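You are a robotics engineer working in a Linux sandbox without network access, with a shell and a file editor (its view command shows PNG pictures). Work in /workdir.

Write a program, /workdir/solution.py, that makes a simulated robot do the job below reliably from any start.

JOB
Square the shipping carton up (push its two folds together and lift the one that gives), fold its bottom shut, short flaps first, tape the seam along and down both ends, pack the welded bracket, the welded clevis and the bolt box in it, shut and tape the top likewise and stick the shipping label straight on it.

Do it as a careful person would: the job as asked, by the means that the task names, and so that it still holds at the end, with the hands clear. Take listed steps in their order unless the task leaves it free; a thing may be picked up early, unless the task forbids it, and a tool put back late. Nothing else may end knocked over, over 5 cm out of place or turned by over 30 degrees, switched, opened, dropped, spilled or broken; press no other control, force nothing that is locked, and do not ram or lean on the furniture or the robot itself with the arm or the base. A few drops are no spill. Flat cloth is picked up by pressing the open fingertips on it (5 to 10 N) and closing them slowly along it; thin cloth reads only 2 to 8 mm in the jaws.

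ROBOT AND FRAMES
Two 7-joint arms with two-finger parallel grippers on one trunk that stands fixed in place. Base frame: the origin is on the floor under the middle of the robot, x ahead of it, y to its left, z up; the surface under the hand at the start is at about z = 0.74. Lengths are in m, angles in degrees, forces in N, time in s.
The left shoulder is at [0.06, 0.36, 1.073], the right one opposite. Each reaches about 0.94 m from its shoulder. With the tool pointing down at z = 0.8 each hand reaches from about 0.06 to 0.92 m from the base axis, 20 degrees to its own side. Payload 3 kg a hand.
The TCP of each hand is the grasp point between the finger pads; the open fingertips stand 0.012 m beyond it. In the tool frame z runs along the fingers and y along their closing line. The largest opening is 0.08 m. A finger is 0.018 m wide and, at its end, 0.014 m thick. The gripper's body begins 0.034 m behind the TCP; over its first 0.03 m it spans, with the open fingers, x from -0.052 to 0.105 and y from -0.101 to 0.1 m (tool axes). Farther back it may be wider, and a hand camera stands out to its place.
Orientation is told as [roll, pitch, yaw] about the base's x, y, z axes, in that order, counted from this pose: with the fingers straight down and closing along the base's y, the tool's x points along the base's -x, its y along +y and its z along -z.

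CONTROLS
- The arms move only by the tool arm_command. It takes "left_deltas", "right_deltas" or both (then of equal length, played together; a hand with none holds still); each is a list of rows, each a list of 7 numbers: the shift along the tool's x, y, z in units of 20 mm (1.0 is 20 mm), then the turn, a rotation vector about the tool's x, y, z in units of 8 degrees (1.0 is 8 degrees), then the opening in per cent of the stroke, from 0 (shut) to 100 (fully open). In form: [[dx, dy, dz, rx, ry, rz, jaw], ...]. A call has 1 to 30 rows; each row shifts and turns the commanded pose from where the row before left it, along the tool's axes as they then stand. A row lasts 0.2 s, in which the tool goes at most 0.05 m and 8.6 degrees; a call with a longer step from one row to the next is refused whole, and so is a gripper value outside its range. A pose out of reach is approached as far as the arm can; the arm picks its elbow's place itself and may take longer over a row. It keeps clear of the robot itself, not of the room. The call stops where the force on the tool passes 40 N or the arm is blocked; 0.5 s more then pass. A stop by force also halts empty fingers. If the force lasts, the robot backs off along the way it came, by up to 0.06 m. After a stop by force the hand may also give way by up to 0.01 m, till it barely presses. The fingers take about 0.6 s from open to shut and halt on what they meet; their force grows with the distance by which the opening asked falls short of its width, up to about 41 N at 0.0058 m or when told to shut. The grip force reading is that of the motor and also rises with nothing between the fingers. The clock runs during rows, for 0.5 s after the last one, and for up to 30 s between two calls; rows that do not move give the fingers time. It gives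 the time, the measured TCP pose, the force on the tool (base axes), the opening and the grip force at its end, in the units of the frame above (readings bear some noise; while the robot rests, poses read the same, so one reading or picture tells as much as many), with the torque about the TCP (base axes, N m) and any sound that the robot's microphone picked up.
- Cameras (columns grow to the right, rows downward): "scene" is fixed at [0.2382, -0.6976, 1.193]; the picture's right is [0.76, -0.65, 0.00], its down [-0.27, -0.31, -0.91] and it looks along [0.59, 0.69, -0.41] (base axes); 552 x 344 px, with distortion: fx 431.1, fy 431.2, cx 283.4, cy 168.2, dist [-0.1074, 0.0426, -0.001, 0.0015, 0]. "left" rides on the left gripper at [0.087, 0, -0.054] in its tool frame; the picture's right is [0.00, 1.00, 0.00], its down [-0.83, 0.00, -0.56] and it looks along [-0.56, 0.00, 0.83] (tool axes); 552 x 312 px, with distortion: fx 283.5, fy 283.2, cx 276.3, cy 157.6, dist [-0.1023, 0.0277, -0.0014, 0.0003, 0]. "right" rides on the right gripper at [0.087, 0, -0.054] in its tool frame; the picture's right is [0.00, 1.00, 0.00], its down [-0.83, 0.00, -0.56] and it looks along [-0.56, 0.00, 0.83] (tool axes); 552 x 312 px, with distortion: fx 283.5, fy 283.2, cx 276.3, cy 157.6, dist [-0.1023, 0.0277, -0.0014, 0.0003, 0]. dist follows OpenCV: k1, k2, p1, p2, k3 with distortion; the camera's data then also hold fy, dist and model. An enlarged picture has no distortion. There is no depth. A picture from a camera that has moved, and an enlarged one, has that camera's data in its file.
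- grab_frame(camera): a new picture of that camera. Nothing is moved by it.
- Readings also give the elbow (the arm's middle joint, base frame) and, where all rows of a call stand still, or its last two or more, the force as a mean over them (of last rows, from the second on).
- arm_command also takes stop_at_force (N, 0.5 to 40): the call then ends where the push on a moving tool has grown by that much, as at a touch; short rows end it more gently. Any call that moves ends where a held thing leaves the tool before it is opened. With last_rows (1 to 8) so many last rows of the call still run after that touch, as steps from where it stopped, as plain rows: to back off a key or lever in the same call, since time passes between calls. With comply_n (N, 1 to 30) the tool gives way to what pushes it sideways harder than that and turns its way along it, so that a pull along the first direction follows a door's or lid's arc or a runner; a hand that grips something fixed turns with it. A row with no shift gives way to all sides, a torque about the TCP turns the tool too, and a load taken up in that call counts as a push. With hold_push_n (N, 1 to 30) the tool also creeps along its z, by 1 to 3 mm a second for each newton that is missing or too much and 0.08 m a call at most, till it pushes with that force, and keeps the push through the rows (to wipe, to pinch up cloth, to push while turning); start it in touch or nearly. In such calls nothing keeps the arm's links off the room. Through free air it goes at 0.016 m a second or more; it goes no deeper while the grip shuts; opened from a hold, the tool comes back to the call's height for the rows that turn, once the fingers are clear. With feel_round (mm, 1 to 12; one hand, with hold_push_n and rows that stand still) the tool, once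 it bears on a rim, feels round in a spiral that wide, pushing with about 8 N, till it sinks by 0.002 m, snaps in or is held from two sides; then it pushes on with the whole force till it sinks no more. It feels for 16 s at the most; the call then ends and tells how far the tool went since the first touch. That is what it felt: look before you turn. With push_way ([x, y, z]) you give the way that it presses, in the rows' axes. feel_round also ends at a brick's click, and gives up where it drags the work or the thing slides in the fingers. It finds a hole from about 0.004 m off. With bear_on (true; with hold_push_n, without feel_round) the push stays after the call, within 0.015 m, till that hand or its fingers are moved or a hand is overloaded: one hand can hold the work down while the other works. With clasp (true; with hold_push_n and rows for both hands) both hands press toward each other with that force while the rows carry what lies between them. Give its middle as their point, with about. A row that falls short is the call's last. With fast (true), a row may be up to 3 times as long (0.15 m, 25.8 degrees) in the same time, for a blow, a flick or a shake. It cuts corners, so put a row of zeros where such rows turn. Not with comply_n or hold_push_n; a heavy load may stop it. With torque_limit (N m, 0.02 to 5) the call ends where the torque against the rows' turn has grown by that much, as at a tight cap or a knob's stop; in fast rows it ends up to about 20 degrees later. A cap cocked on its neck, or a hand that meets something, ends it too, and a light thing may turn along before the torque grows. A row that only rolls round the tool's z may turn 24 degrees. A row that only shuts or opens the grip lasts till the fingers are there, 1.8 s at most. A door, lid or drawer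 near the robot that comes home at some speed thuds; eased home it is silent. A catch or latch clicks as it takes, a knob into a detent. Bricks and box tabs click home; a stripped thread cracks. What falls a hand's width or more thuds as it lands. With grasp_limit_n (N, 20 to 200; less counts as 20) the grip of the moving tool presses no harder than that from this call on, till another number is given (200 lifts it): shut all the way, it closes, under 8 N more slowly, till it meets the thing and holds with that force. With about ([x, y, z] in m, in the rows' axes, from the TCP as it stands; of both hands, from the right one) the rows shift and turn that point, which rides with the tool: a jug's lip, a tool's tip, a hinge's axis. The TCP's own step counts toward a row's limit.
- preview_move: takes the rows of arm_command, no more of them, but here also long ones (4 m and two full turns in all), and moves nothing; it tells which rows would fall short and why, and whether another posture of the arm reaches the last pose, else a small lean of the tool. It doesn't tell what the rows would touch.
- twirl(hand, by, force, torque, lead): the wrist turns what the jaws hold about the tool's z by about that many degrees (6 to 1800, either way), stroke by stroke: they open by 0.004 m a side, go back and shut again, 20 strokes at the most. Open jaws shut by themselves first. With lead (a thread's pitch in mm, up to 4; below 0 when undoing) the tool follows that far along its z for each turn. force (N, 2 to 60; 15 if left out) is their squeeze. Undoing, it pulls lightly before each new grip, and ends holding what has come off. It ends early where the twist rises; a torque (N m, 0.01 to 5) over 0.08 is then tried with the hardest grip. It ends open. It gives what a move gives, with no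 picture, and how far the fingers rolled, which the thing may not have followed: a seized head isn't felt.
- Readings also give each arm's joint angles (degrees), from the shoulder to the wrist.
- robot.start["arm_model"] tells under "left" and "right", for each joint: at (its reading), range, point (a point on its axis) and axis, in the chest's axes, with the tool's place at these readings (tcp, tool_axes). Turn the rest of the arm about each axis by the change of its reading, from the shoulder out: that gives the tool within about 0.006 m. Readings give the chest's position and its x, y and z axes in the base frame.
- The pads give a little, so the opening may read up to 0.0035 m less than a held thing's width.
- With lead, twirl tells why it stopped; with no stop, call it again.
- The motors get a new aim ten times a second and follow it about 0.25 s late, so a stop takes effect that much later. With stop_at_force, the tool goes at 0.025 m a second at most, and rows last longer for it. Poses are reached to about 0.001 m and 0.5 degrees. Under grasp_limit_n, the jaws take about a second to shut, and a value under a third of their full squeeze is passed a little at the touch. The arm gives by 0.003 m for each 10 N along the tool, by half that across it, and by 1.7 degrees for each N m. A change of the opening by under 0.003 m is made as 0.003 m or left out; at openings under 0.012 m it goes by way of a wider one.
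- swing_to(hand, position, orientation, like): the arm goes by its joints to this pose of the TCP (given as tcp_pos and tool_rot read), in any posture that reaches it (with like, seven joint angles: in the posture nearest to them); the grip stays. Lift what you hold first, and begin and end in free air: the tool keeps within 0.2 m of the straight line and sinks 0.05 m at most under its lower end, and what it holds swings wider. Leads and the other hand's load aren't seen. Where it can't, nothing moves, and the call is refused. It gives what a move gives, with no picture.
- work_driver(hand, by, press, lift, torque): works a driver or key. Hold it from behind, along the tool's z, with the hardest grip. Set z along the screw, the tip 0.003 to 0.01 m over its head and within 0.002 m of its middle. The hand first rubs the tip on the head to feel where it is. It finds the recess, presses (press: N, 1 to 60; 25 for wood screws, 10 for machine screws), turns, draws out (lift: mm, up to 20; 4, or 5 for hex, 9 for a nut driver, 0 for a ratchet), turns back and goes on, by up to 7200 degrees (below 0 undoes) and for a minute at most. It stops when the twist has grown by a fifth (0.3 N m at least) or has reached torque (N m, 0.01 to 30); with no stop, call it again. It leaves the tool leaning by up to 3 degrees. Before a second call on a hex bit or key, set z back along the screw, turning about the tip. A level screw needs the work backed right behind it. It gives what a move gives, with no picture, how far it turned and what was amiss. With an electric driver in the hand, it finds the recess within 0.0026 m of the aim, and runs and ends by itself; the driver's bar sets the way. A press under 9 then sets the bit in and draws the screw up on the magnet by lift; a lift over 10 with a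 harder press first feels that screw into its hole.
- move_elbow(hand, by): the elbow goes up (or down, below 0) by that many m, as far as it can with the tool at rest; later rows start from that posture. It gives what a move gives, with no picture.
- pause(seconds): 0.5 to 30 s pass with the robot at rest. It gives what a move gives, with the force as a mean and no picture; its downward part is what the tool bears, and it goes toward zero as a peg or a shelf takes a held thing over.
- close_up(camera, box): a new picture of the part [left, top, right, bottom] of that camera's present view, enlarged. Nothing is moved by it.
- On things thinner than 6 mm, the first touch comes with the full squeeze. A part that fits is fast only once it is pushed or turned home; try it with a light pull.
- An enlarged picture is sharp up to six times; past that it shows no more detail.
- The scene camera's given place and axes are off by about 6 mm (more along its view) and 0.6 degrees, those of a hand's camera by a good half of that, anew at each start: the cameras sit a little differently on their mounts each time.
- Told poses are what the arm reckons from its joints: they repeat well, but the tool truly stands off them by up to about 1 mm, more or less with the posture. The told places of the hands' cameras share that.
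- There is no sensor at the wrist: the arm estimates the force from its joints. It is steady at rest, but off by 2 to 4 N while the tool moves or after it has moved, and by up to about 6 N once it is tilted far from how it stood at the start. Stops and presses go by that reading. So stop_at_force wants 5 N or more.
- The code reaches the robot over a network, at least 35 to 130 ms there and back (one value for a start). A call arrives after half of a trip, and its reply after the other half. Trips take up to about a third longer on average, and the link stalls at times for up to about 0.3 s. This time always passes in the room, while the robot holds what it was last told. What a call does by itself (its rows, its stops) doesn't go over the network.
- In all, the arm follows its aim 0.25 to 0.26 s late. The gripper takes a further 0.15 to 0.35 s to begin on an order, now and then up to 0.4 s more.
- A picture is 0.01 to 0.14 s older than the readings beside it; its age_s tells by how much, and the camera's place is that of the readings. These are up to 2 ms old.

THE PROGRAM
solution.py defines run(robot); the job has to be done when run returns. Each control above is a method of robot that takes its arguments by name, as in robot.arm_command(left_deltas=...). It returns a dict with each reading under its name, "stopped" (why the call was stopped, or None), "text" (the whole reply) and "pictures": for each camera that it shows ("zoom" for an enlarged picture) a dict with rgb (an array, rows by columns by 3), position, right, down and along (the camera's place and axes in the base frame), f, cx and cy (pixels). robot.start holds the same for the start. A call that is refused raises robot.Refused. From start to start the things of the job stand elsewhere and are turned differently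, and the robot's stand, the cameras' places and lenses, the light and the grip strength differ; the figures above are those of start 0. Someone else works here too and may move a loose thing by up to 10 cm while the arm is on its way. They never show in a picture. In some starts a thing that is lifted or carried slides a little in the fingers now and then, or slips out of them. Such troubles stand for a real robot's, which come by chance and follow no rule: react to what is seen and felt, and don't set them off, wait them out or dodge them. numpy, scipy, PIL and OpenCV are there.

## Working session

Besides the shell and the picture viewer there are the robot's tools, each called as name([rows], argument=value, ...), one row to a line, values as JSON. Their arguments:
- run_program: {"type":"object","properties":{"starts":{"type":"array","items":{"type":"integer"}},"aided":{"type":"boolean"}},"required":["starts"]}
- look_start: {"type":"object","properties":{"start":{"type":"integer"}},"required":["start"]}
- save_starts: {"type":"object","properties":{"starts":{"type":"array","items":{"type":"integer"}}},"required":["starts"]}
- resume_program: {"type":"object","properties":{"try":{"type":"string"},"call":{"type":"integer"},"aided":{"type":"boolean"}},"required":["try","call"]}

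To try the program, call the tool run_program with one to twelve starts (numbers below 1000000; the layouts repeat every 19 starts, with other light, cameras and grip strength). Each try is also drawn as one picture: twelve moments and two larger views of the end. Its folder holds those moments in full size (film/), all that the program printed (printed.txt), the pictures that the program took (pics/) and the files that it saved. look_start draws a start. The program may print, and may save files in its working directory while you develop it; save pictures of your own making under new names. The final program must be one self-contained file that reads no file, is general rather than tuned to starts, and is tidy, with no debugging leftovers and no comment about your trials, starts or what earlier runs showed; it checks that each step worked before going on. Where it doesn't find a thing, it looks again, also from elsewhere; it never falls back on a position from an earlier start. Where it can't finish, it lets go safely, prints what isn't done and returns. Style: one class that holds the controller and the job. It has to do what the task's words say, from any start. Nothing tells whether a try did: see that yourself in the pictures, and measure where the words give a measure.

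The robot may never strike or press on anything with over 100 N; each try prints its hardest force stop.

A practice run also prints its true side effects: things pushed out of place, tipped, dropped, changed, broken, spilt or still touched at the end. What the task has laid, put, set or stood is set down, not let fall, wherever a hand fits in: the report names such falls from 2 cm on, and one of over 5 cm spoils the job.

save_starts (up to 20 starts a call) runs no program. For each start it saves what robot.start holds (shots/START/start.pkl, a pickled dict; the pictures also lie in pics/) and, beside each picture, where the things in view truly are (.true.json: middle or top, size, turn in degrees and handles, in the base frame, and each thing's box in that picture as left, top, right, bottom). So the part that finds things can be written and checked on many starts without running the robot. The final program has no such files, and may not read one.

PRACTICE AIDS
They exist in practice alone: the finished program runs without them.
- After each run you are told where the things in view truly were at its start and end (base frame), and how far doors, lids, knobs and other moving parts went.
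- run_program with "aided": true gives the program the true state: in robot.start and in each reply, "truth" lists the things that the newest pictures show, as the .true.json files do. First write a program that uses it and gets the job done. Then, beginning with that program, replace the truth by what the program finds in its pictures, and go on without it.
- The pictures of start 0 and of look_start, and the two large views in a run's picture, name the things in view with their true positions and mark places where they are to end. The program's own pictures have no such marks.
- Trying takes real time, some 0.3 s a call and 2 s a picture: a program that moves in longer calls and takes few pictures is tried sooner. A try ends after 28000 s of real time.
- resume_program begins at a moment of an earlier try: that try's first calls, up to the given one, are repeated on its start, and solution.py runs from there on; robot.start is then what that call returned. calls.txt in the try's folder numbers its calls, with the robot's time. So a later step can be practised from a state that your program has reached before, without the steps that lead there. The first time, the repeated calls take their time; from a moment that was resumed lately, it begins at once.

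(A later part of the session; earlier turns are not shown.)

```bash
cd /workdir; dev/build.sh final; awk 'length>120' solution.py | head; wc -l solution.py; rm -rf /tmp/src_121; cp -r src /tmp/src_121; python3 -m pyflakes solution.py 2>&1 | head; cat src/f_job.py | sed -n 1,380p
```

```text
1624 solution.py
python3.13: No module named pyflakes
    # ------------------------------------------------------------------ squaring the carton up

    def work_spot(self):
        """Where the upright carton is worked on: in reach of both hands, and midway between the feeder and the gun."""
        return np.array([max(0.67, self.front_edge + 0.09), np.clip(self.midway, -0.27, -0.18), -8.0])

    def flat_spot(self):
        return np.array([self.front_edge + 0.075, max(self.midway - 0.005, -0.32), -90.0])

    def lay_out(self):
        """Draws the flat carton straight before the robot, where both hands reach its folds."""
        goal = self.flat_spot()
        self.clear_parts(goal[1] + 0.41)
        for _ in range(6):
            place = self.find_lying()
            miss = goal - place[:3]
            if np.all(np.abs(miss) < [0.009, 0.015, 7]):
                return
            # The card only turns with the fingertips while it slides, so a short way is given a bow.
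            bow = np.array([0.0, np.clip(abs(miss[2]) * 0.003 - np.hypot(*miss[:2]) / 2, 0.0, 0.05)])
            poses = [(np.array([*(place[:2] + miss[:2] * 1.07 * share + bow * sin(180 * share)), TABLE + 0.018]),
                      hand(place[2] + miss[2] * 1.15 * share + 270)) for share in np.linspace(0, 1, 12)]
            self.rest("left")
            self.jaw["right"] = 100
            self.travel({"right": raised(poses[0], 0.02)}, 0.9)
            self.go("right", poses[0], step=0.004)
            self.go("right", *poses[1:], step=0.01)
            self.shift("right", UP * 0.05, step=0.02)
        raise RuntimeError("the flat carton can't be drawn into reach")

    def open_tube(self):
        """Pushes the folds together, lifts the right one and takes it over the top, well past square."""
        x, y, heading, shear = self.places["carton"]
        along, shear = way(heading), max(shear, 2.0)
        fold = np.array([x, y, TABLE + 0.014]) - along * (LENGTH + WIDTH * cos(shear)) / 2 - way(heading + 90) * 0.008

        def poses(angle, squeeze):
            away = max(0.0, 0.041 - 0.058 * cos(angle) / sin(angle)) - squeeze * max(0.0, cos(angle))
            left = fold - along * (0.008 + away) if anchored else fold - along * 0.075 + UP * 0.18
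            right = fold + along * (LENGTH + 0.0105) + (WIDTH - squeeze) * (along * cos(angle) + UP * sin(angle))
            return (left, hand(heading + 180, 6)), (right, hand(heading, 6))

        anchored = True
        self.jaw = dict.fromkeys(SIGN, 55)
        self.travel({side: raised(pose, 0.05) for side, pose in zip(SIGN, poses(shear, -0.007))}, 0.98)
        if self.go_both(poses(shear, -0.007), stop_at_force=12):
            raise RuntimeError("a finger came down on the carton")
        self.go_both(poses(shear, 0.0), step=0.002)
        angle, squeeze = shear, 0.0
        schedule = [(2, 12), (2.5, 22), (5, 24), (10, 24), (15, 22), (20, 20), (27, 16), (34, 14),
                    *[(goal, 13) for goal in range(41, 98, 7)],
                    (103, 12), (111, 10), (120, 8), (130, 6), (137, 5), (110, 5), (95, 4)]
        for goal, force in schedule:
            if goal < shear:
                continue
            push = self.force("right") @ (along * cos(angle) + UP * sin(angle))
            harder = np.clip((force - push) / 2200, -0.006, 0.008)
            self.go_both(*[poses(angle + (goal - angle) * t, squeeze + harder * t) for t in (0.25, 0.5, 0.75, 1)])
            angle, squeeze = goal, squeeze + harder
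            if angle == 34 and np.linalg.norm(self.pose("right")[0] - self.pose("left")[0]) > 0.377:
                self.go_both(*[poses(back, squeeze) for back in np.linspace(34, 2, 12)], poses(2, -0.007), step=0.01)
                raise RuntimeError("the fold doesn't give")
            if angle == 97:
                anchored = False
                self.go("left", shifted(self.aim["left"], -along * 0.006), poses(angle, squeeze)[0], step=0.03)
        self.shift("right", along * 0.005 + UP * 0.03, step=0.005)

    def stand_up(self):
        """Clasps the lying tube by its ends and stands it on its top flaps; the hands stay clear of the feeder."""
        def hold(centre, gap, roll, azimuth=90):
            return clasp(centre, azimuth, gap, roll, 48)

        x, y, heading, _ = self.places["carton"]
        start = np.array([x, y, TABLE + 0.085]) - way(heading + 90) * 0.018
        ahead = self.front_edge + 0.105
        end = np.array([ahead, max(self.work_spot()[1], 0.26 - np.sqrt(0.765 ** 2 - (ahead - 0.08) ** 2)),
                        ON_FLAPS + 0.0175])
        high = [1, 1, 0] * end + UP * 0.925
        self.jaw = dict.fromkeys(SIGN, 55)
        self.travel(dict(zip(SIGN, hold(start + UP * 0.06, 0.144, -33, heading + 180))), 0.98)
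        self.go_both(hold(start, 0.129, -33, heading + 180))
        self.go_both(hold(start, 0.108, -33, heading + 180), step=0.003)
        self.go_both(hold(start + UP * 0.09, 0.108, -33, heading + 180), hold(high, 0.108, -33), step=0.02)
        self.go_both(*[hold(high, 0.108, roll) for roll in range(-27, 58, 6)])
        self.go_both(hold(end, 0.108, 57), step=0.01)
        self.level, self.places["carton"] = ON_FLAPS, np.array([ahead - 0.007, end[1], -90.0, 90.0])
        self.go_both(hold(end, 0.128, 57), step=0.005)
        self.go_both(hold(end + UP * 0.05, 0.134, 45), hold(end + UP * 0.14, 0.154, 0))

    def stands(self):
        """Whether the tube has come to stand; else notes where it lies."""
        if self.level:
            with suppress(RuntimeError):
                self.find_standing((0, 0))
                return True
        self.level = None
        self.find_lying()
        return False

    def square_up(self):
        self.lay_out()
        self.repeat(self.open_tube, lambda: self.find_lying()[3] > 70)
        self.repeat(self.stand_up, self.stands, 3)

    # ------------------------------------------------------------------ folding the flaps

    def on_short(self, sign, angle, gap, radius=0.052, y=0.0):
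        return on_flap(self.at(sign * (LENGTH + BOARD) / 2, y, SHORT_HINGE - LONG_HINGE),
                       sign * way(self.heading), angle, radius, gap)

    def on_long(self, sign, angle, gap, radius, x=0.0):
        return on_flap(self.at(x, sign * (WIDTH + BOARD) / 2), sign * way(self.heading + 90), angle, radius, gap)

    def push_long(self, sign, angle, gap=0.0):
        """The pose that pushes the left (+1) or right (-1) long flap to this angle."""
        rotation = hand(self.heading + 90 * sign, np.interp(angle, (-30, 0), (35, 52)))
        return touch(rotation, *self.on_long(sign, angle, gap, np.interp(angle, (0, 55), (0.069, 0.047))))

    def crease_both_shorts(self):
        """Folds both short flaps of the crosswise tube well over at once, so that they stay leaning in."""
        def poses(angle, gap=0.0):
            rotations = {sign: hand(self.heading + 22 - 90 * sign) for sign in (-1, 1)}
            return [touch(rotation, *self.on_short(sign, angle, gap),
                          -np.sign(sign * rotation[:, 1] @ way(self.heading)))
                    for sign, rotation in rotations.items()]

        self.jaw = dict.fromkeys(SIGN, 100)
        self.travel(dict(zip(SIGN, poses(0, 0.013))), 1.07)
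        self.go_both(poses(0), step=0.01)
        self.go_both(*[poses(angle) for angle in range(5, 121, 5)])
        self.go_both(*[poses(angle, 0.003) for angle in range(111, 54, -8)])
        self.go_both([raised(pose, 0.08) for pose in poses(55, 0.003)])

    def turn_carton(self):
        """Pinches the near long flap and slides the tube round to the work spot, its seam pointing away."""
        start, goal = self.places["carton"][:3], self.work_spot()
        arm = -way(start[2] + 90) * (WIDTH + BOARD) / 2
        steps = [start, (start[0], goal[1], start[2]),
                 *np.linspace((start[0], goal[1], start[2]), (start[0], *goal[1:]), 17), goal]
        poses = [(np.array([x, y, 0.972]) + turn(UP, heading - start[2]) @ arm, hand(heading))
                 for x, y, heading in steps]
        self.rest("left")
        self.jaw["right"] = 40
        self.travel({"right": raised(poses[0], 0.05)})
        self.go("right", poses[0], step=0.02)
        self.grip("right", 0)
        self.go("right", *poses[1:], step=0.01)
        self.places["carton"] = np.array([*goal, 90.0])
        self.grip("right", 60)
        self.shift("right", UP * 0.07)

    def tuck_longs(self, start):
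        """Holds the short flaps down till the left long flap is over them, and then brings the right one over."""
        between = self.at(0, -0.046, -0.008), hand(self.heading - 90)
        self.jaw = dict.fromkeys(SIGN, 100)
        self.travel({"left": raised(self.push_long(1, start, 0.03), 0.1), "right": raised(between, 0.14)})
        self.go_both((self.push_long(1, start, 0.01), raised(between, 0.07)), step=0.02)
        self.go("right", between, step=0.008)
        self.go("left", *[self.push_long(1, angle) for angle in np.arange(start, 65, 4)])
        self.go_both(*[(self.push_long(1, 64 + 4 * k), raised(between, 0.033 * k)) for k in (1, 2, 3, 4)])
        self.go("right", raised(self.push_long(-1, start, 0.03), 0.1), self.push_long(-1, start, 0.02),
                step=0.025, jaw=60)
        self.go("right", *[self.push_long(-1, angle) for angle in np.arange(start, 81, 4)], step=0.008)

    def catch_longs(self):
        """Brings both long flaps most of the way down again from where they have sprung back to."""
        self.jaw = {"left": 100, "right": 60}
        self.travel({side: self.push_long(sign, 12, 0.012) for side, sign in SIGN.items()})
        self.go_both(*[(self.push_long(1, angle), self.push_long(-1, angle)) for angle in range(12, 81, 4)])

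    def hold_longs(self):
        """Presses the long flaps home and leaves the left hand holding both, at the near end of the seam."""
        self.go_both(*[(self.push_long(1, angle), self.push_long(-1, angle)) for angle in (85, 89, 93)])
        self.press("right", self.push_long(-1, 93), 9)
        self.go("left", *[self.push_long(1, angle, 0.003) for angle in (80, 65, 50, 35, 18)])
        self.go("left", raised(self.push_long(1, 18, 0.01), 0.02), jaw=0)
        slanted = hand(self.heading + 150, 25)
        finger = np.sign(slanted[:, 1] @ way(self.heading + 90))
        self.go("left", *[touch(slanted, *self.on_long(1, angle, gap, 0.056, -0.07), finger, 0)
                          for angle, gap in [(18, 0.012), *((angle, 0) for angle in range(18, 89, 5))]])
        across = self.at(-0.075, 0, 0.002) - slanted @ [0.009, 0, 0.012], slanted
        self.go("left", raised(across, 0.001), jaw=45, step=0.005)
        self.press("left", across, 12)
        self.shift("right", [0, -0.02, 0.1], step=0.02)

    def in_place(self, *stands, sides=SIGN):
        """Whether the upright carton is found at the work spot."""
        self.find_standing(*stands, sides=sides)
        return np.all(np.abs(self.work_spot() - self.places["carton"][:3]) < [0.014, 0.03, 6])

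    def fold_bottom(self):
        self.repeat(self.crease_both_shorts, lambda: self.find_standing((58, 0), (0, 0))[::2].min() > 25)
        self.repeat(self.turn_carton, lambda: self.in_place((58, 0)))
        self.tuck_longs(0)
        self.hold_longs()

    def crease_each_short(self):
        """Folds the short flaps of the packed carton well over in turn, while the left hand holds its rim."""
        def pose(sign, angle, gap=0.0):
            return touch(hand(self.heading + 180),
                         *self.on_short(sign, angle, gap, np.interp(angle, (0, 50), (0.066, 0.052)), -0.025))

        rim = touch(hand(self.heading + 90, 45), self.at(0, 0.074, 0.002), UP)
        self.rest("left", "right")
        self.jaw = {"left": 5, "right": 60}
        self.travel({"left": raised(rim, 0.01)})
        self.go("left", raised(rim, -0.009), step=0.004)
        for sign in (-1, 1):
            self.travel({"right": pose(sign, 0, 0.012)}, 0.96)
            self.go("right", *[pose(sign, angle) for angle in range(0, 121, 5)])
            self.go("right", *[pose(sign, angle, 0.004) for angle in range(107, 54, -13)])
        self.go_both([raised(self.aim[side], 0.1) for side in SIGN])

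    def raise_longs(self):
        """Brings the spread long flaps upright, from where they spring back only a little."""
        def poses(outward, gap=0.0):
            if outward < 35:
                return [touch(hand(self.heading + 90 * sign, 35), *self.on_long(sign, -outward, gap, 0.066))
                        for sign in (1, -1)]
            rotations = {sign: hand(self.heading + 90 * sign, 35) for sign in (1, -1)}
            return [(self.on_long(sign, -outward, -BOARD / 2, FLAP)[0] + sign * way(self.heading + 90) * (gap - 0.001)
                     - rotation @ [-0.009, 0, 0.003], rotation) for sign, rotation in rotations.items()]

        self.jaw = dict.fromkeys(SIGN, 80)
        self.travel(dict(zip(SIGN, poses(78, 0.013))), 0.97, step=0.03)
        self.go_both(*[poses(outward) for outward in np.linspace(78, 0, 20)])
        self.go_both(*[poses(outward, outward / 4400) for outward in np.linspace(6, 35, 6)])
        self.go_both([raised(pose, 0.08) for pose in poses(35, 0.008)])

    def fold_top(self):
        self.repeat(self.crease_each_short, lambda: self.find_standing((60, -75), (0, -75))[::2].min() > 25)
        self.repeat(self.raise_longs, lambda: self.find_standing((60, -27), (60, -75))[1::2].min() > -42)
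        self.tuck_longs(-32)
        self.hold_longs()

    # ------------------------------------------------------------------ taping

    def gun_pose(self, x, h, pitch, normal=90, force=0.0, point=ROLLER, y=0.0):
        """The pose that puts a point of the gun at (x, h) over the seam and presses with force against the normal."""
        outward = np.array([cos(normal), sin(normal)])
        frame = np.array([[-sin(pitch), cos(pitch)], [cos(pitch), sin(pitch)]])
        lever = frame @ (point - [self.gun_slide, 0])
        across = np.array([-lever[1], lever[0]])
        give = force * (0.00042 * outward + 0.022 * across * (across @ outward))
        x, h = np.array([x, h]) - give - lever
        rotation = axes(UP * cos(pitch) - way(self.heading) * sin(pitch), way(self.heading + 90))
        return self.at(x, y, h + 0.0005), turn(rotation[:, 1], -GUN_LEAN) @ rotation

    def grip_handle(self, grasp):
        self.jaw["right"] = 100
        self.travel({"right": raised(grasp, 0.06)}, 0.92)
        if self.go("right", grasp, stop_at_force=12) or abs(self.grip("right", 0) - HANDLE) > 0.003:
            raise RuntimeError("the tape gun's handle isn't in the jaws")

    @staticmethod
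    def gun_grasp(place):
        return placed([GUN_GRIP], place)[0], hand(place[2] + 180, GUN_LEAN)

    def take_gun(self):
        """Grips the gun by its handle and lifts it."""
        grasp = self.gun_grasp(self.places["gun"])
        self.grip_handle(grasp)
        self.carried, self.gun_slide = ("right", "gun", grasp), 0.0
        self.shift("right", UP * 0.03, step=0.015)

    def carry_gun_home(self):
        home = self.gun_grasp(self.gun_home)
        self.take_gun()
        self.travel({"right": raised(home, 0.03)}, 0.0, step=0.03)
        self.set_down(home)
        self.places["gun"] = self.gun_home

    def draw_gun(self, path, jaw, azimuth, spin=0.0):
        """Presses the fingertips on the gun's roll and draws it along the path as far as some stance reaches."""
        def stroke(azimuth, lean):
            poses = [touch(hand(azimuth + spin * share * (lean == 0), lean), point, UP)
                     for point, share in zip(path, np.linspace(-0.5, 0.5, len(path)))]
            return list(takewhile(lambda pose: self.room("right", pose, "gun") > -0.005, poses))

        stances = (azimuth, 0), (270, 0), (200, 25), (240, 25), (270, 25), (375, -55), (350, -55)
        poses = max((stroke(*stance) for stance in stances), key=len)
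        if len(poses) < 2:
            raise RuntimeError("the tape gun lies out of reach")
        self.draw("right", "gun", poses, jaw)

    def tip_gun(self):
        """Topples a gun that stands on edge toward its place, by drawing at the leading edge of its roll's top."""
        rim, heading = placed([GUN_ROLL], self.places["gun"], TABLE + 0.072)[0], self.places["gun"][2]
        aside = way(heading + 90) * np.sign(way(heading + 90)[:2] @ (self.gun_home[:2] - [0.1, 0.05] - rim[:2]))
        self.draw_gun([rim + aside * length for length in np.linspace(0.02, 0.1, 5)], 0, heading + 180)

    def make_way(self, point):
        """Slides the carton to the left if the right forearm would meet it in reaching for a point behind it."""
        x, y, heading = self.places["carton"][:3]
        shoulder = SHOULDER["right"]
        aside = shoulder[1] + (point[1] - shoulder[1]) * (x + 0.11 - shoulder[0]) / (point[0] - shoulder[0]) + 0.17
        if point[0] < x + 0.11 or aside < y + 0.02:
            return
        outline = block(np.linspace(-0.116, 0.116, 9), np.linspace(-0.08, 0.08, 7), [0.02])
        for ahead in np.arange(x, self.front_edge + 0.05, -0.01):
            swept = np.vstack([placed([outline], (ahead, left, heading))[0] for left in np.linspace(y, aside, 8)[2:]])
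            if self.clearance(swept, "carton", "gun") > 0.01:
                self.slide_carton((ahead, aside, heading))
                return
        raise RuntimeError("the tape gun lies behind the carton, out of reach")

    def drag_gun(self):
        """Slides the lying gun toward its place; once it is close, it is turned too, which takes a bow in the way."""
        start, goal = (placed([GUN_ROLL], place, TABLE + 0.029)[0] for place in (self.places["gun"], self.gun_home))
        outward = (goal - SHOULDER["right"]) * [1, 1, 0]
        goal = goal - outward * max(0.0, 1 - 0.76 / np.linalg.norm(outward))
        close = np.linalg.norm(goal - start) < 0.12
        spin = np.clip(wrap(self.gun_home[2] - self.places["gun"][2]), -100, 100) if close else 0.0
        bow = way(180) * abs(spin) * 0.001
        self.draw_gun([start + (goal - start) * [t ** 2, t, 0] + bow * sin(180 * t) for t in np.linspace(0, 1, 9)],
                      50, 200, spin)

    def turn_gun_over(self):
        """Lifts the upturned gun by its tail, so that it hangs, gives it a half turn and lays it down again."""
        tail, heading = placed([np.array([-0.138, 0.036, 0.029])], self.places["gun"])[0], self.places["gun"][2]
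        head = np.minimum(tail + way(heading) * 0.288, [0.84, 1, 1])
        arc = [(head + 0.288 * (UP * sin(slope) - way(heading) * cos(slope)), hand(heading + 180, 35))
               for slope in range(70, -1, -5)]
        self.grip_handle((tail, hand(heading + 360, -30)))
        self.go("right", (arc[2][0], hand(heading + 360, -30)), step=0.03)
        self.travel({"right": raised(arc[0], 0.02)}, 1.07)
        self.go("right", *arc, step=0.015)
        self.grip("right", 60)
        self.shift("right", UP * 0.1)

    def restore_gun(self):
        """Brings a gun that has slipped back to where it was taken from, hub up."""
        def near(distance, angle):
            miss = self.gun_home - self.places["gun"]
            return np.hypot(*miss[:2]) < distance and abs(wrap(miss[2])) < angle

        def mend():
            lie = self.tipped.get("gun")
            self.make_way(placed([GUN_ROLL], self.places["gun"])[0])
            if lie is None and self.room("right", self.gun_grasp(self.places["gun"]), "gun") > 0.003:
                self.carry_gun_home()
            elif lie == "upturned" and near(0.08, 25):
                self.turn_gun_over()
            elif lie == "on edge":
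                self.tip_gun()
            else:
                self.drag_gun()

        def restored():
            self.find("gun", "right")
            return near(0.025, 12) and "gun" not in self.tipped

        if self.gun_home is not None and not restored():
            self.repeat(mend, restored, 12)
        self.gun_home = None

    def gun_route(self):
        """Poses that stand the gun up beside the carton and take it round to the far end, with its head low."""
        start, facing = self.carried[2]
        corners = [self.gun_pose(x, 0, 5, y=y) for x, y in ((0.06, -0.17), (0.145, -0.13), (0.145, 0))]
        bulk = np.vstack(placed(BOUNDS["gun"], self.places["gun"])) - start
        spin = Rotation.from_matrix(corners[0][1] @ facing.T).as_rotvec()
        route = []
        for share in np.linspace(0.125, 1, 8):
            rotation = Rotation.from_rotvec(spin * share).as_matrix()
            height = TABLE + 0.025 - (bulk @ rotation[2]).min()
            route.append((np.array([*(start + (corners[0][0] - start) * share)[:2], height]), rotation @ facing))
        return route + [raised(corner, height - corner[0][2]) for corner in corners[1:]]

    def beside_carton(self):
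        """The pose through which the gun passes between lying flat and standing over the seam."""
        return self.at(0.03, -0.26) * [1, 1, 0] + UP * 0.98, self.gun_pose(0, 0, 45)[1]

    def gun_sag(self):
        """How far the gun's head has sunk by prying the jaws open."""
        return 5 * np.clip(self.state["right_width"] - HANDLE, 0, 0.0015)

    def tape_end(self, sign, pitch):
        """Rolls the tape onto the far (+1) or near (-1) end in short strokes, each till the tape is heard to run."""
        # Going down, the roller would catch on the wall's upper edge, so there it only dabs.
```

```bash
cd /workdir; cat src/f_job.py | sed -n 380,700p
```

```text
        # Going down, the roller would catch on the wall's upper edge, so there it only dabs.
        strokes = {1: [(-0.047, -0.042), (-0.033, -0.024), (-0.014, -0.003)],
                   -1: [(-0.009, -0.009), (-0.02, -0.031), (-0.037, -0.046)]}
        deeper = 0.0
        for begin, end in strokes[sign]:
            for more in (0.0, 0.0025, 0.0025):
                deeper = min(deeper + more, 0.006)
                x = sign * (LENGTH / 2 + BOARD + ROLLER_RADIUS - deeper)
                self.go("right", *[self.gun_pose(x, h + self.gun_sag(), pitch, 90 - 90 * sign, force)
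                                   for h, force in ((begin, -8), (begin, 6), (end, 10), (end, -8))], step=0.004)
                if self.heard("rip"):
                    break

    def tape_far_end_twisting(self):
        """One stroke while the wrist twists on: a weak grip bears more while it is pried. The gun slides a little."""
        def pose(h, force, twist):
            position, rotation = self.gun_pose(LENGTH / 2 + BOARD + ROLLER_RADIUS, h, 8, 0, force)
            return position, rotation @ turn(UP, twist)

        rolling = [pose(h, 10, np.interp(h, (-0.044, -0.038, 0.0), (2, 6, 13)))
                   for h in (-0.044, -0.041, *np.linspace(-0.038, 0, 8))]
        self.go("right", pose(-0.046, -2, 0), pose(-0.046, 6, 0), *rolling, pose(0, 4, 6), pose(0.002, -2, 0),
                step=0.006)
        self.gun_slide = 0.006

    def cut_tape(self):
        """Tips the gun till its blade bites, so high that the roller stays on the tape just laid."""
        for pitch, force in ((41, 8), (41, 12), (38, 10), (44, 14)):
            h = self.gun_sag() - 0.022
            self.go("right", self.gun_pose(-0.121, h, pitch, point=BLADE), step=0.006)
            self.go("right", self.gun_pose(-LENGTH / 2 - BOARD, h, pitch, 180, force, BLADE), step=0.003)
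            if self.heard("snap"):
                return

    def draw_tape(self):
        """Rolls the tape up the far end, along the seam and down the near end, and cuts it there."""
        gun = self.gun_pose
        self.go("right", *self.gun_route(), gun(0.14, -0.046, 5))
        self.go("right", gun(0.133, -0.046, 5), step=0.01)
        if self.state["right_gripper_force"] > 23.5:
            self.tape_end(1, 5)
        else:
            self.tape_far_end_twisting()
        self.go("right", gun(0.129, -0.002, 5), gun(0.129, 0.012, 5), gun(0.122, 0.021, 5), gun(0.106, 0.021, 5),
                step=0.006)
        self.go("right", gun(0.106, 0.014, 5), step=0.003)
        expected = self.aim["right"][0][2]
        depth = self.press("right", self.aim["right"], 5)
        slid = max(self.pose("right")[0][2] - expected, -self.gun_slide)
        self.gun_slide, top = self.gun_slide + slid, 0.014 - depth - slid
        self.go("right", gun(0, top, 5), step=0.008)
        hold = touch(hand(self.heading + 90, 45), *self.on_long(1, 90, 0, 0.027))
        self.shift("left", UP * 0.03, step=0.01)
        self.go("left", shifted(self.aim["left"], way(self.heading + 90) * 0.06), raised(hold, 0.03), jaw=100)
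        self.go("left", raised(hold, -0.001), step=0.01)
        self.press("left", hold, 18)
        self.go("right", gun(-0.106, top, 10), step=0.008)
        self.go("right", gun(-0.108, 0.02, 14), gun(-0.122, 0.022, 25), gun(-0.136, 0.014, 35), gun(-0.139, -0.002, 48),
                gun(-0.136, -0.008, 55), step=0.008)
        self.tape_end(-1, 60)
        self.cut_tape()
        self.go("right", gun(-0.14, -0.05, 42), gun(-0.145, 0.03, 25), step=0.015)

    def return_gun(self):
        home = shifted(self.carried[2], -way(self.gun_home[2]) * self.gun_slide)
        self.go("right", self.gun_pose(-0.03, 0.06, 15, y=-0.03), self.gun_pose(0.05, 0.05, 20, y=-0.17),
                self.beside_carton(), raised(home, 0.05))
        self.set_down(home)
        self.gun_home = None

    def taped(self):
        """Whether tape shows all along the seam and down both ends."""
        self.find_standing((90, 90), (90, 35))
        views = self.view_standing(0, SIGN)
        self.rest("left")
        for sign in (1, -1):
            views += self.look(right=(self.at(sign * 0.085, 0), self.heading + 90 - 90 * sign, CAMERA_TILT, 0.17))
        track = [(x, BOARD, UP) for x in np.linspace(-0.095, 0.095, 14)]
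        track += [(sign * (LENGTH / 2 + BOARD), h, sign * way(self.heading))
                  for sign in (1, -1) for h in (-0.016, -0.03, -0.044)]
        for x, h, outward in track:
            points = np.array([self.at(x, y, h) for y in (-0.04, -0.012, 0.012, 0.04)])
            sheen = 0.3 * (h < 0)  # Tape is redder than card; on the ends, which few views show, its glare counts too.
            across = [self.sample(view, view["tint"][..., 0] + sheen * np.log(view["light"]), points)
                      for view in views if (view["origin"] - points[0]) @ outward > 0.02]
            if not any(values @ [-1, 1, 1, -1] > 0.11 for values in across):
                return False
        return True

    def holds_flaps(self):
        return np.linalg.norm(self.aim["left"][0] - self.at(-0.075, 0)) < 0.05

    def tape_once(self):
        if not (self.holds_flaps() and self.in_place((90, 90), sides=["right"])):
            self.restore_gun()
            self.centre_carton()
            self.catch_longs()
            self.hold_longs()
            self.find_standing((90, 90), sides=["right"])
        self.gun_home = self.find("gun", "right")
        if not self.holds_flaps() or self.flaps.min() < 72:
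            raise RuntimeError("the flaps have sprung up")
        self.take_gun()
        self.draw_tape()
        self.return_gun()
        self.shift("left", UP * 0.08)

    def tape(self):
        self.repeat(self.tape_once, self.taped, 6)
        if self.gun_home is not None:
            with suppress(RuntimeError):
                self.restore_gun()
            self.centre_carton()

    # ------------------------------------------------------------------ packing

    def astride(self):
        return [(self.at(0, 0.22 * sign, 0.12), hand(180 + 55 * sign)) for sign in SIGN.values()]

    def clasp_walls(self, centre):
        """Comes down on both sides of the upright carton and clasps its long walls."""
        def hold(height, gap):
            return clasp(centre + UP * height, self.heading + 90, gap, 0, -60)

        self.rest("left", "right")
        self.jaw = dict.fromkeys(SIGN, 60)
        self.travel(dict(zip(SIGN, self.astride())))
        self.go_both(hold(0.15, 0.14), hold(0, 0.095))
        self.go_both(hold(0, 0.072), step=0.003)

    def unclasp(self, place, level):
        """Lets go of the carton at that place."""
        self.level, self.places["carton"] = level, np.array([*place, 90.0])
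        for aside, up, step in ((0.028, 0, 0.005), (0.03, 0.15, 0.045)):
            self.go_both([shifted(self.aim[side], way(self.heading + 90) * aside * sign + UP * up)
                          for side, sign in SIGN.items()], step=step)

    def slide_carton(self, goal):
        """Clasps the upright carton and slides it to (x, y, heading), by the way that keeps nearer the robot."""
        near, far = sorted((self.places["carton"][:2], goal[:2]), key=lambda place: place[0])
        self.clasp_walls(self.at(0, 0, -0.02))
        self.go_both(*[clasp(np.array([x, y, self.at(0, 0, -0.018)[2]]), goal[2] + 90, 0.072, 0, -60)
                       for x, y in ((near[0], far[1]), goal[:2])], step=0.008)
        self.unclasp(goal, self.level)
        self.go_both(self.astride())
        self.rest("left")

    def centre_carton(self):
        def centred():
            return self.in_place((87, 35), (90, 90))

        if not centred():
            self.repeat(lambda: self.slide_carton(self.work_spot()), centred, 3)

    def flip(self):
        """Clasps the carton by its long walls and turns it end over end onto its taped bottom."""
        goal = self.work_spot()
        start = self.at(0.02, 0) * [1, 1, 0] + UP * 0.845
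        high, end = (np.array([*goal[:2], height]) - way(goal[2]) * 0.02 for height in (0.945, 0.827))

        def hold(centre, roll, heading=goal[2]):
            return clasp(centre, heading + 90, 0.072, -roll, np.interp(roll, (0, 90, 120, 180), (-60, -80, -90, -135)))

        self.clasp_walls(start)
        self.go_both(hold(start + UP * 0.05, 0, self.heading), hold(high, 0), step=0.02)
        self.go_both(*[hold(high, roll) for roll in range(5, 181, 5)])
        self.go_both(hold(end + UP * 0.02, 180), step=0.015)
        self.go_both(hold(end - UP * 0.004, 180), step=0.003, stop_at_force=6)
        self.unclasp(goal, ON_BOTTOM)

    def spread(self):
        """Bends both long flaps far out, so that a hand can come down on the rim."""
        def poses(outward, gap=0.0):
            contacts = {sign: self.on_long(sign, -outward, -BOARD - gap, 0.058, -0.022) for sign in (1, -1)}
            return [touch(hand(self.heading + 90 * sign, 22), point, -normal)
                    for sign, (point, normal) in contacts.items()]

        self.jaw = dict.fromkeys(SIGN, 80)
        self.travel(dict(zip(SIGN, poses(0, 0.012))), 0.98, step=0.03)
        self.go_both(*[poses(outward) for outward in range(0, 146, 5)])
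        self.go_both(*[poses(outward) for outward in range(138, 84, -7)])
        self.go_both([raised(pose, 0.08) for pose in poses(89)])

    def put_in(self, name):
        """Brings a part into the right hand's reach, takes it and lowers it into its corner of the carton."""
        for _ in range(4):
            self.find(name, "left" if self.places[name][1] > 0.15 else "right")
            if self.best_grasp("right", name, self.places[name], True) is None:
                self.relay(name, self.places["carton"][1] + 0.28)
                continue
            self.rest("left")
            if self.pick("right", name, True) is not None:
                break
        else:
            raise RuntimeError(f"the {name} can't be brought into reach")
        x, y, azimuth, hang = CORNERS[name]
        width = self.state["right_width"]
        pose = self.at(x, np.sign(y) * min(abs(y), 0.047 - width / 2), -0.036), hand(self.heading + azimuth)
        beside, over = self.at(x / 2, 0.19, hang + 0.042), self.at(x, 0.04, hang + 0.02)
        self.travel({"right": (beside, pose[1])}, beside[2], step=0.035)
        self.go("right", (over, pose[1]), *[raised(pose, height) for height in (0.04, 0.02, 0.013, 0.008, 0.004, 0)])
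        self.carried = None
        self.grip("right", min(100, (width + 0.01) / 0.0008))
        self.shift("right", UP * 0.17, step=0.03)

    def packed(self, name):
        """Whether the part shows on the carton's floor."""
        self.find_standing((0, -75))
        self.rest("left")
        view, = self.look(right=(self.at(0, 0, -0.08), self.heading + 180, 8, 0.32))
        inside = self.paint(view, placed([block((-0.1, 0.1), (-0.06, 0.06), (0, 0.04))], self.places["carton"]))
        return bool(self.blobs(self.colour(view, name) * inside))

    def turn_over(self):
        self.flip()
        self.find_standing((0, 0))
        self.repeat(self.spread, lambda: self.find_standing((0, -75), (0, 0))[1::2].max() < -60, 3)

    def pack(self):
        for name in PARTS:
            self.repeat(lambda: self.put_in(name), lambda: self.packed(name), 7)
            del self.places[name]

    # ------------------------------------------------------------------ labelling

    def take_label(self):
        """Pinches the label's free end and peels it off the feeder."""
        x, y, heading = self.find("feeder", "left")
        grasp = pinch(np.array([x, y, TABLE + LABEL_HEIGHT + 0.003]) - way(heading) * PANEL / 2, heading, 36, 0.022)
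        self.jaw["left"] = 90
        self.travel({"left": shifted(grasp, -way(heading) * 0.07 + UP * 0.06)})
        self.go("left", shifted(grasp, -way(heading) * 0.05), step=0.02)
        if self.go("left", grasp, stop_at_force=9):
            raise RuntimeError("a finger met the feeder")
        self.grip("left", 0)
        self.go("left", *[shifted(grasp, -way(heading) * back + UP * up)
                          for back, up in ((0.005, 0.02), (0.015, 0.05), (0.03, 0.12))],
                step=0.01)

    def has_label(self):
        """Whether the label is felt between the fingers or, since it is so thin, is at least gone from the feeder."""
        if self.state["left_width"] > 0.00015:
            return self.state["left_width"] < 0.002
        x, y, heading = self.places["feeder"]
        view, = self.look(left=((x, y, TABLE + 0.07), 180 + heading, 35, 0.25))
        patches, = placed([block((0.0, 0.02, 0.04), (-0.03, -0.02, 0.02, 0.03), [LABEL_HEIGHT])], self.places["feeder"])
        return np.nanmean(self.sample(view, self.colour(view, "label"), patches)) < 0.25

    def lay_label(self):
        """Lays the label along the seam, far end first; the right hand pins that end while the left one lets go."""
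        def pose(slope):
            hinge = self.at(1.5 * PANEL, 0, 0.002) + 2 * PANEL * (UP * sin(slope) - way(self.heading) * cos(slope))
            return pinch(hinge, self.heading, np.interp(slope, (0, 50), (55, 33)), 0.024)

        pin = touch(hand(self.heading - 75, 45), self.at(0.036, -0.02, 0.002), UP)
        beside = shifted(pin, UP * 0.04 - way(self.heading + 90) * 0.1)
        self.jaw = dict.fromkeys(SIGN, 0)
        self.travel({"right": beside}, 0.98)
        self.go("left", raised(pose(50), 0.06))
        self.go("left", raised(pose(50), 0.01), step=0.02)
        self.go("left", *[pose(slope) for slope in range(50, -1, -5)], step=0.005)
        self.go("right", raised(pin, 0.012), step=0.02)
        idle = self.force("right")[2]
        self.go("right", raised(pin, -0.002), step=0.004)
        self.press("right", self.aim["right"], idle + 10)
        self.grip("left", 12)
        self.shift("left", -0.036 * self.aim["left"][1][:, 2], step=0.004)
        self.shift("left", [-0.03, 0, 0.06])
        self.go("right", raised(pin, 0.02), beside, step=0.02)
        self.rest("left")

    def rub_label(self):
        self.jaw["right"] = 50
        for panel in (1, 0, -1):
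            middle = np.array([*self.places["label"][:2], self.at(0, 0, 0.002)[2]]) + way(self.heading) * panel * PANEL
            pad = touch(hand(self.heading + 180), middle, UP)
            self.travel({"right": raised(pad, 0.006)}, 0.88, step=0.02)
            self.go("right", raised(pad, -0.005), step=0.002)
        self.shift("right", UP * 0.05, step=0.02)

    def labelled(self):
        """Whether the label shows on the carton's top; notes its place."""
        views = self.look(right=(self.at(0, 0), self.heading + 180, 10, 0.24))
        guesses = [(*self.at(x, y)[:2], self.heading + turned)
                   for x in (0, -0.03, 0.03) for y in (0, -0.02, 0.02) for turned in (0, -20, 20)]
        top = self.at(0, 0, 0.002)[2]
        self.places["label"], match = self.search(views, "label", lambda place: placed(SHAPES["label"], place, top),
                                                  guesses, (0.03, 0.03, 10))
        return match > 0.6

    def label(self):
        self.rest("right")
        self.repeat(self.take_label, self.has_label)
        self.repeat(self.lay_label, self.labelled, 3)
        self.rub_label()
        if not self.labelled() or abs(self.places["label"][2] - self.heading) > 5:
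            raise RuntimeError("the label doesn't sit straight")

    def steps(self):
        return [("look round", self.survey), ("square the carton up", self.square_up),
                ("fold the bottom shut", self.fold_bottom), ("tape the bottom", self.tape),
                ("turn the carton over", self.turn_over), ("pack the parts", self.pack),
                ("fold the top shut", self.fold_top), ("tape the top", self.tape), ("stick the label on", self.label)]

    def work(self):
        steps = self.steps()
        for index, (_, step) in enumerate(steps):
            try:
                step()
            except Exception as trouble:
                print(f"Stopped, since {trouble}. Not done: " + ", ".join(name for name, _ in steps[index:]))
                self.let_go()
                return
        self.rest("left", "right")


def run(robot):
    Packer(robot).work()
```

run_program(starts=[500,501,502,503,504,505,506,507,508,509,510,511])

```text
start 500: the program ran to its end; ended at 1002 s after 484 calls; force stops 1, the hardest at 40 N; side effects: none; picture: runs/121_start500/film.png
truly, at the start (base frame, m): shipping carton middle [0.675, -0.211, 0.742], turned -101.0 degrees; welded bracket middle [0.672, 0.165, 0.759], turned -119.0 degrees; shipping carton inside top [0.631, -0.202, 0.818], turned -101.0 degrees; welded clevis middle [0.675, -0.002, 0.759], turned 35.0 degrees; bolt box middle [0.816, 0.178, 0.756], turned 114.0 degrees; shipping label middle [0.83, -0.02, 0.815], turned -109.0 degrees; shipping carton back bottom flap middle [0.559, -0.341, 0.751], turned to 0.0 degrees (shut 90.0, open 0.0); shipping carton right bottom flap middle [0.556, -0.376, 0.744], turned to -0.0 degrees (shut 90.0, open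 0.0); shipping carton front bottom flap middle [0.588, -0.194, 0.742], turned to 0.0 degrees (shut 90.0, open 0.0); shipping carton left bottom flap middle [0.598, -0.16, 0.748], turned to 0.0 degrees (shut 90.0, open 0.0); shipping carton back wall middle [0.646, -0.358, 0.751], turned to 178.0 degrees (shut 90.0, open 0.0); shipping carton right wall middle [0.639, -0.393, 0.744], turned to 2.0 degrees (shut 90.0, open 0.0); shipping carton left wall middle [0.682, -0.177, 0.748], turned to 2.0 degrees (shut 90.0, open 0.0); shipping carton back top flap middle [0.733, -0.375, 0.751], turned to 0.0 degrees (shut 90.0, open 0.0); shipping carton right top flap middle [0.722, -0.409, 0.744], turned to -0.0 degrees (shut 90.0, open 0.0); shipping carton front top flap middle [0.762, -0.228, 0.742], turned to 0.0 degrees (shut 90.0, open 0.0)
truly, at the end (base frame, m): shipping carton middle [0.665, -0.348, 0.792], turned 172.0 degrees; shipping label middle [0.672, -0.272, 0.845], turned -98.0 degrees; shipping carton front top flap middle [0.67, -0.31, 0.843], turned to 90.2 degrees (shut 90.0, open 0.0); shipping carton right top flap middle [0.599, -0.261, 0.839], turned to 89.9 degrees (shut 90.0, open 0.0); shipping carton right wall middle [0.561, -0.257, 0.792], turned to 87.4 degrees (shut 90.0, open 0.0); shipping carton back top flap middle [0.674, -0.233, 0.843], turned to 90.2 degrees (shut 90.0, open 0.0); shipping carton left top flap middle [0.745, -0.283, 0.839], turned to 89.9 degrees (shut 90.0, open 0.0); red tape gun middle [0.746, -0.566, 0.769], turned 28.0 degrees; shipping carton back wall middle [0.679, -0.195, 0.792], turned to 92.6 degrees (shut 90.0, open 0.0)
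truly, parts that move: shipping carton back bottom flap turns from 90 (shut) to 0 (open) degrees: 0 at the start, -1.1 to 90.3 on the way, 90 at the end; shipping carton right bottom flap turns from 90 (shut) to 0 (open) degrees: -0 at the start, -0 to 119.6 on the way, 89.7 at the end; shipping carton front bottom flap turns from 90 (shut) to 0 (open) degrees: 0 at the start, -1.3 to 90.3 on the way, 90 at the end; shipping carton left bottom flap turns from 90 (shut) to 0 (open) degrees: 0 at the start, 0 to 116.6 on the way, 89.7 at the end; shipping carton back wall turns from 90 (shut) to 0 (open) degrees: 178 at the start, 45 to 178 on the way, 92.6 at the end; shipping carton right wall turns from 90 (shut) to 0 (open) degrees: 2 at the start, 2 to 135 on the way, 87.4 at the end; shipping carton left wall turns from 90 (shut) to 0 (open) degrees: 2 at the start, 2 to 135 on the way, 87.4 at the end; shipping carton back top flap turns from 90 (shut) to 0 (open) degrees: 0 at the start, -142.5 to 90.3 on the way, 90.2 at the end

start 501: the program ran to its end; ended at 949 s after 442 calls; force stops 0; side effects: none; picture: runs/121_start501/film.png
truly, at the start (base frame, m): shipping carton middle [0.695, -0.197, 0.742], turned -79.0 degrees; welded bracket middle [0.691, 0.17, 0.759], turned 160.0 degrees; shipping carton inside top [0.652, -0.205, 0.818], turned -79.0 degrees; welded clevis middle [0.806, 0.172, 0.759], turned -112.0 degrees; bolt box middle [0.676, 0.048, 0.756], turned 170.0 degrees; shipping label middle [0.764, 0.011, 0.815], turned -89.0 degrees; shipping carton back bottom flap middle [0.636, -0.361, 0.751], turned to 0.0 degrees (shut 90.0, open 0.0); shipping carton front bottom flap middle [0.608, -0.214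, 0.742], turned to 0.0 degrees (shut 90.0, open 0.0); shipping carton left bottom flap middle [0.605, -0.179, 0.748], turned to 0.0 degrees (shut 90.0, open 0.0); shipping carton back wall middle [0.724, -0.344, 0.751], turned to 178.0 degrees (shut 90.0, open 0.0); shipping carton right bottom flap middle [0.647, -0.395, 0.744], turned to -0.0 degrees (shut 90.0, open 0.0); shipping carton left wall middle [0.689, -0.162, 0.748], turned to 2.0 degrees (shut 90.0, open 0.0); shipping carton right wall middle [0.73, -0.379, 0.744], turned to 2.0 degrees (shut 90.0, open 0.0); shipping carton back top flap middle [0.811, -0.327, 0.751], turned to 0.0 degrees (shut 90.0, open 0.0); shipping carton front top flap middle [0.783, -0.18, 0.742], turned to 0.0 degrees (shut 90.0, open 0.0); shipping carton left top flap middle [0.772, -0.146, 0.748], turned to 0.0 degrees (shut 90.0, open 0.0)
truly, at the end (base frame, m): shipping carton middle [0.664, -0.329, 0.792], turned 172.0 degrees; shipping label middle [0.672, -0.251, 0.845], turned -98.0 degrees; shipping carton front top flap middle [0.67, -0.291, 0.843], turned to 90.2 degrees (shut 90.0, open 0.0); shipping carton right top flap middle [0.6, -0.24, 0.839], turned to 89.9 degrees (shut 90.0, open 0.0); shipping carton right wall middle [0.562, -0.236, 0.792], turned to 87.4 degrees (shut 90.0, open 0.0); shipping carton back top flap middle [0.675, -0.213, 0.843], turned to 90.2 degrees (shut 90.0, open 0.0); shipping carton left top flap middle [0.745, -0.264, 0.839], turned to 89.9 degrees (shut 90.0, open 0.0); red tape gun middle [0.758, -0.525, 0.769], turned 13.0 degrees
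truly, parts that move: shipping carton back bottom flap turns from 90 (shut) to 0 (open) degrees: 0 at the start, -1.5 to 90.3 on the way, 90 at the end; shipping carton front bottom flap turns from 90 (shut) to 0 (open) degrees: 0 at the start, -1.5 to 90.3 on the way, 90 at the end; shipping carton left bottom flap turns from 90 (shut) to 0 (open) degrees: 0 at the start, 0 to 114.6 on the way, 89.7 at the end; shipping carton back wall turns from 90 (shut) to 0 (open) degrees: 178 at the start, 45 to 178 on the way, 92.6 at the end; shipping carton right bottom flap turns from 90 (shut) to 0 (open) degrees: -0 at the start, -0 to 118.8 on the way, 89.7 at the end; shipping carton left wall turns from 90 (shut) to 0 (open) degrees: 2 at the start, 2 to 135 on the way, 87.4 at the end; shipping carton right wall turns from 90 (shut) to 0 (open) degrees: 2 at the start, 2 to 135 on the way, 87.4 at the end; shipping carton back top flap turns from 90 (shut) to 0 (open) degrees: 0 at the start, -141.8 to 90.3 on the way, 90.2 at the end

start 502: the program ran to its end; ended at 856 s after 407 calls; force stops 0; side effects: none; picture: runs/121_start502/film.png
truly, at the start (base frame, m): shipping carton middle [0.722, -0.087, 0.742], turned -84.0 degrees; welded bracket middle [0.773, 0.327, 0.759], turned 53.0 degrees; shipping carton inside top [0.678, -0.092, 0.818], turned -84.0 degrees; welded clevis middle [0.59, 0.06, 0.759], turned 172.0 degrees; bolt box middle [0.649, 0.181, 0.756], turned -57.0 degrees; shipping label middle [0.803, 0.145, 0.815], turned -124.0 degrees; shipping carton back bottom flap middle [0.65, -0.246, 0.751], turned to 0.0 degrees (shut 90.0, open 0.0); shipping carton right bottom flap middle [0.658, -0.28, 0.744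], turned to -0.0 degrees (shut 90.0, open 0.0); shipping carton back wall middle [0.738, -0.237, 0.751], turned to 178.0 degrees (shut 90.0, open 0.0); shipping carton right wall middle [0.742, -0.272, 0.744], turned to 2.0 degrees (shut 90.0, open 0.0); shipping carton front bottom flap middle [0.634, -0.097, 0.742], turned to 0.0 degrees (shut 90.0, open 0.0); shipping carton left bottom flap middle [0.634, -0.062, 0.748], turned to 0.0 degrees (shut 90.0, open 0.0); shipping carton back top flap middle [0.827, -0.227, 0.751], turned to 0.0 degrees (shut 90.0, open 0.0); shipping carton left wall middle [0.719, -0.053, 0.748], turned to 2.0 degrees (shut 90.0, open 0.0); shipping carton right top flap middle [0.827, -0.262, 0.744], turned to -0.0 degrees (shut 90.0, open 0.0); shipping carton front top flap middle [0.811, -0.078, 0.742], turned to 0.0 degrees (shut 90.0, open 0.0)
truly, at the end (base frame, m): shipping carton middle [0.665, -0.265, 0.792], turned 172.0 degrees; shipping label middle [0.678, -0.188, 0.845], turned -98.0 degrees; shipping carton front top flap middle [0.67, -0.227, 0.843], turned to 90.2 degrees (shut 90.0, open 0.0); red tape gun middle [0.74, -0.486, 0.769], turned 1.0 degrees; shipping carton right top flap middle [0.599, -0.176, 0.839], turned to 89.9 degrees (shut 90.0, open 0.0); shipping carton right wall middle [0.561, -0.173, 0.792], turned to 87.4 degrees (shut 90.0, open 0.0)
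truly, parts that move: shipping carton back bottom flap turns from 90 (shut) to 0 (open) degrees: 0 at the start, -1.5 to 90.3 on the way, 90 at the end; shipping carton right bottom flap turns from 90 (shut) to 0 (open) degrees: -0 at the start, -0 to 119.5 on the way, 89.7 at the end; shipping carton back wall turns from 90 (shut) to 0 (open) degrees: 178 at the start, 45 to 178 on the way, 92.6 at the end; shipping carton right wall turns from 90 (shut) to 0 (open) degrees: 2 at the start, 2 to 135 on the way, 87.4 at the end; shipping carton front bottom flap turns from 90 (shut) to 0 (open) degrees: 0 at the start, -1.5 to 90.3 on the way, 90 at the end; shipping carton left bottom flap turns from 90 (shut) to 0 (open) degrees: 0 at the start, 0 to 115.4 on the way, 89.7 at the end; shipping carton back top flap turns from 90 (shut) to 0 (open) degrees: 0 at the start, -141.5 to 90.3 on the way, 90.2 at the end; shipping carton left wall turns from 90 (shut) to 0 (open) degrees: 2 at the start, 2 to 135 on the way, 87.4 at the end

start 503: the program ran to its end; ended at 833 s after 380 calls; force stops 0; side effects: none; picture: runs/121_start503/film.png
truly, at the start (base frame, m): shipping carton middle [0.73, -0.225, 0.742], turned -90.0 degrees; welded bracket middle [0.693, -0.057, 0.759], turned -128.0 degrees; shipping carton inside top [0.685, -0.225, 0.818], turned -90.0 degrees; welded clevis middle [0.646, 0.134, 0.759], turned -104.0 degrees; bolt box middle [0.768, 0.122, 0.756], turned 112.0 degrees; shipping label middle [0.82, -0.01, 0.815], turned -90.0 degrees; shipping carton left bottom flap middle [0.645, -0.19, 0.748], turned to 0.0 degrees (shut 90.0, open 0.0); shipping carton front bottom flap middle [0.641, -0.225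, 0.742], turned to 0.0 degrees (shut 90.0, open 0.0); shipping carton back bottom flap middle [0.641, -0.375, 0.751], turned to 0.0 degrees (shut 90.0, open 0.0); shipping carton right bottom flap middle [0.645, -0.41, 0.744], turned to -0.0 degrees (shut 90.0, open 0.0); shipping carton left wall middle [0.73, -0.19, 0.748], turned to 2.0 degrees (shut 90.0, open 0.0); shipping carton back wall middle [0.73, -0.375, 0.751], turned to 178.0 degrees (shut 90.0, open 0.0); label feeder middle [0.846, -0.01, 0.777], turned -90.0 degrees; shipping carton right wall middle [0.73, -0.41, 0.744], turned to 2.0 degrees (shut 90.0, open 0.0)
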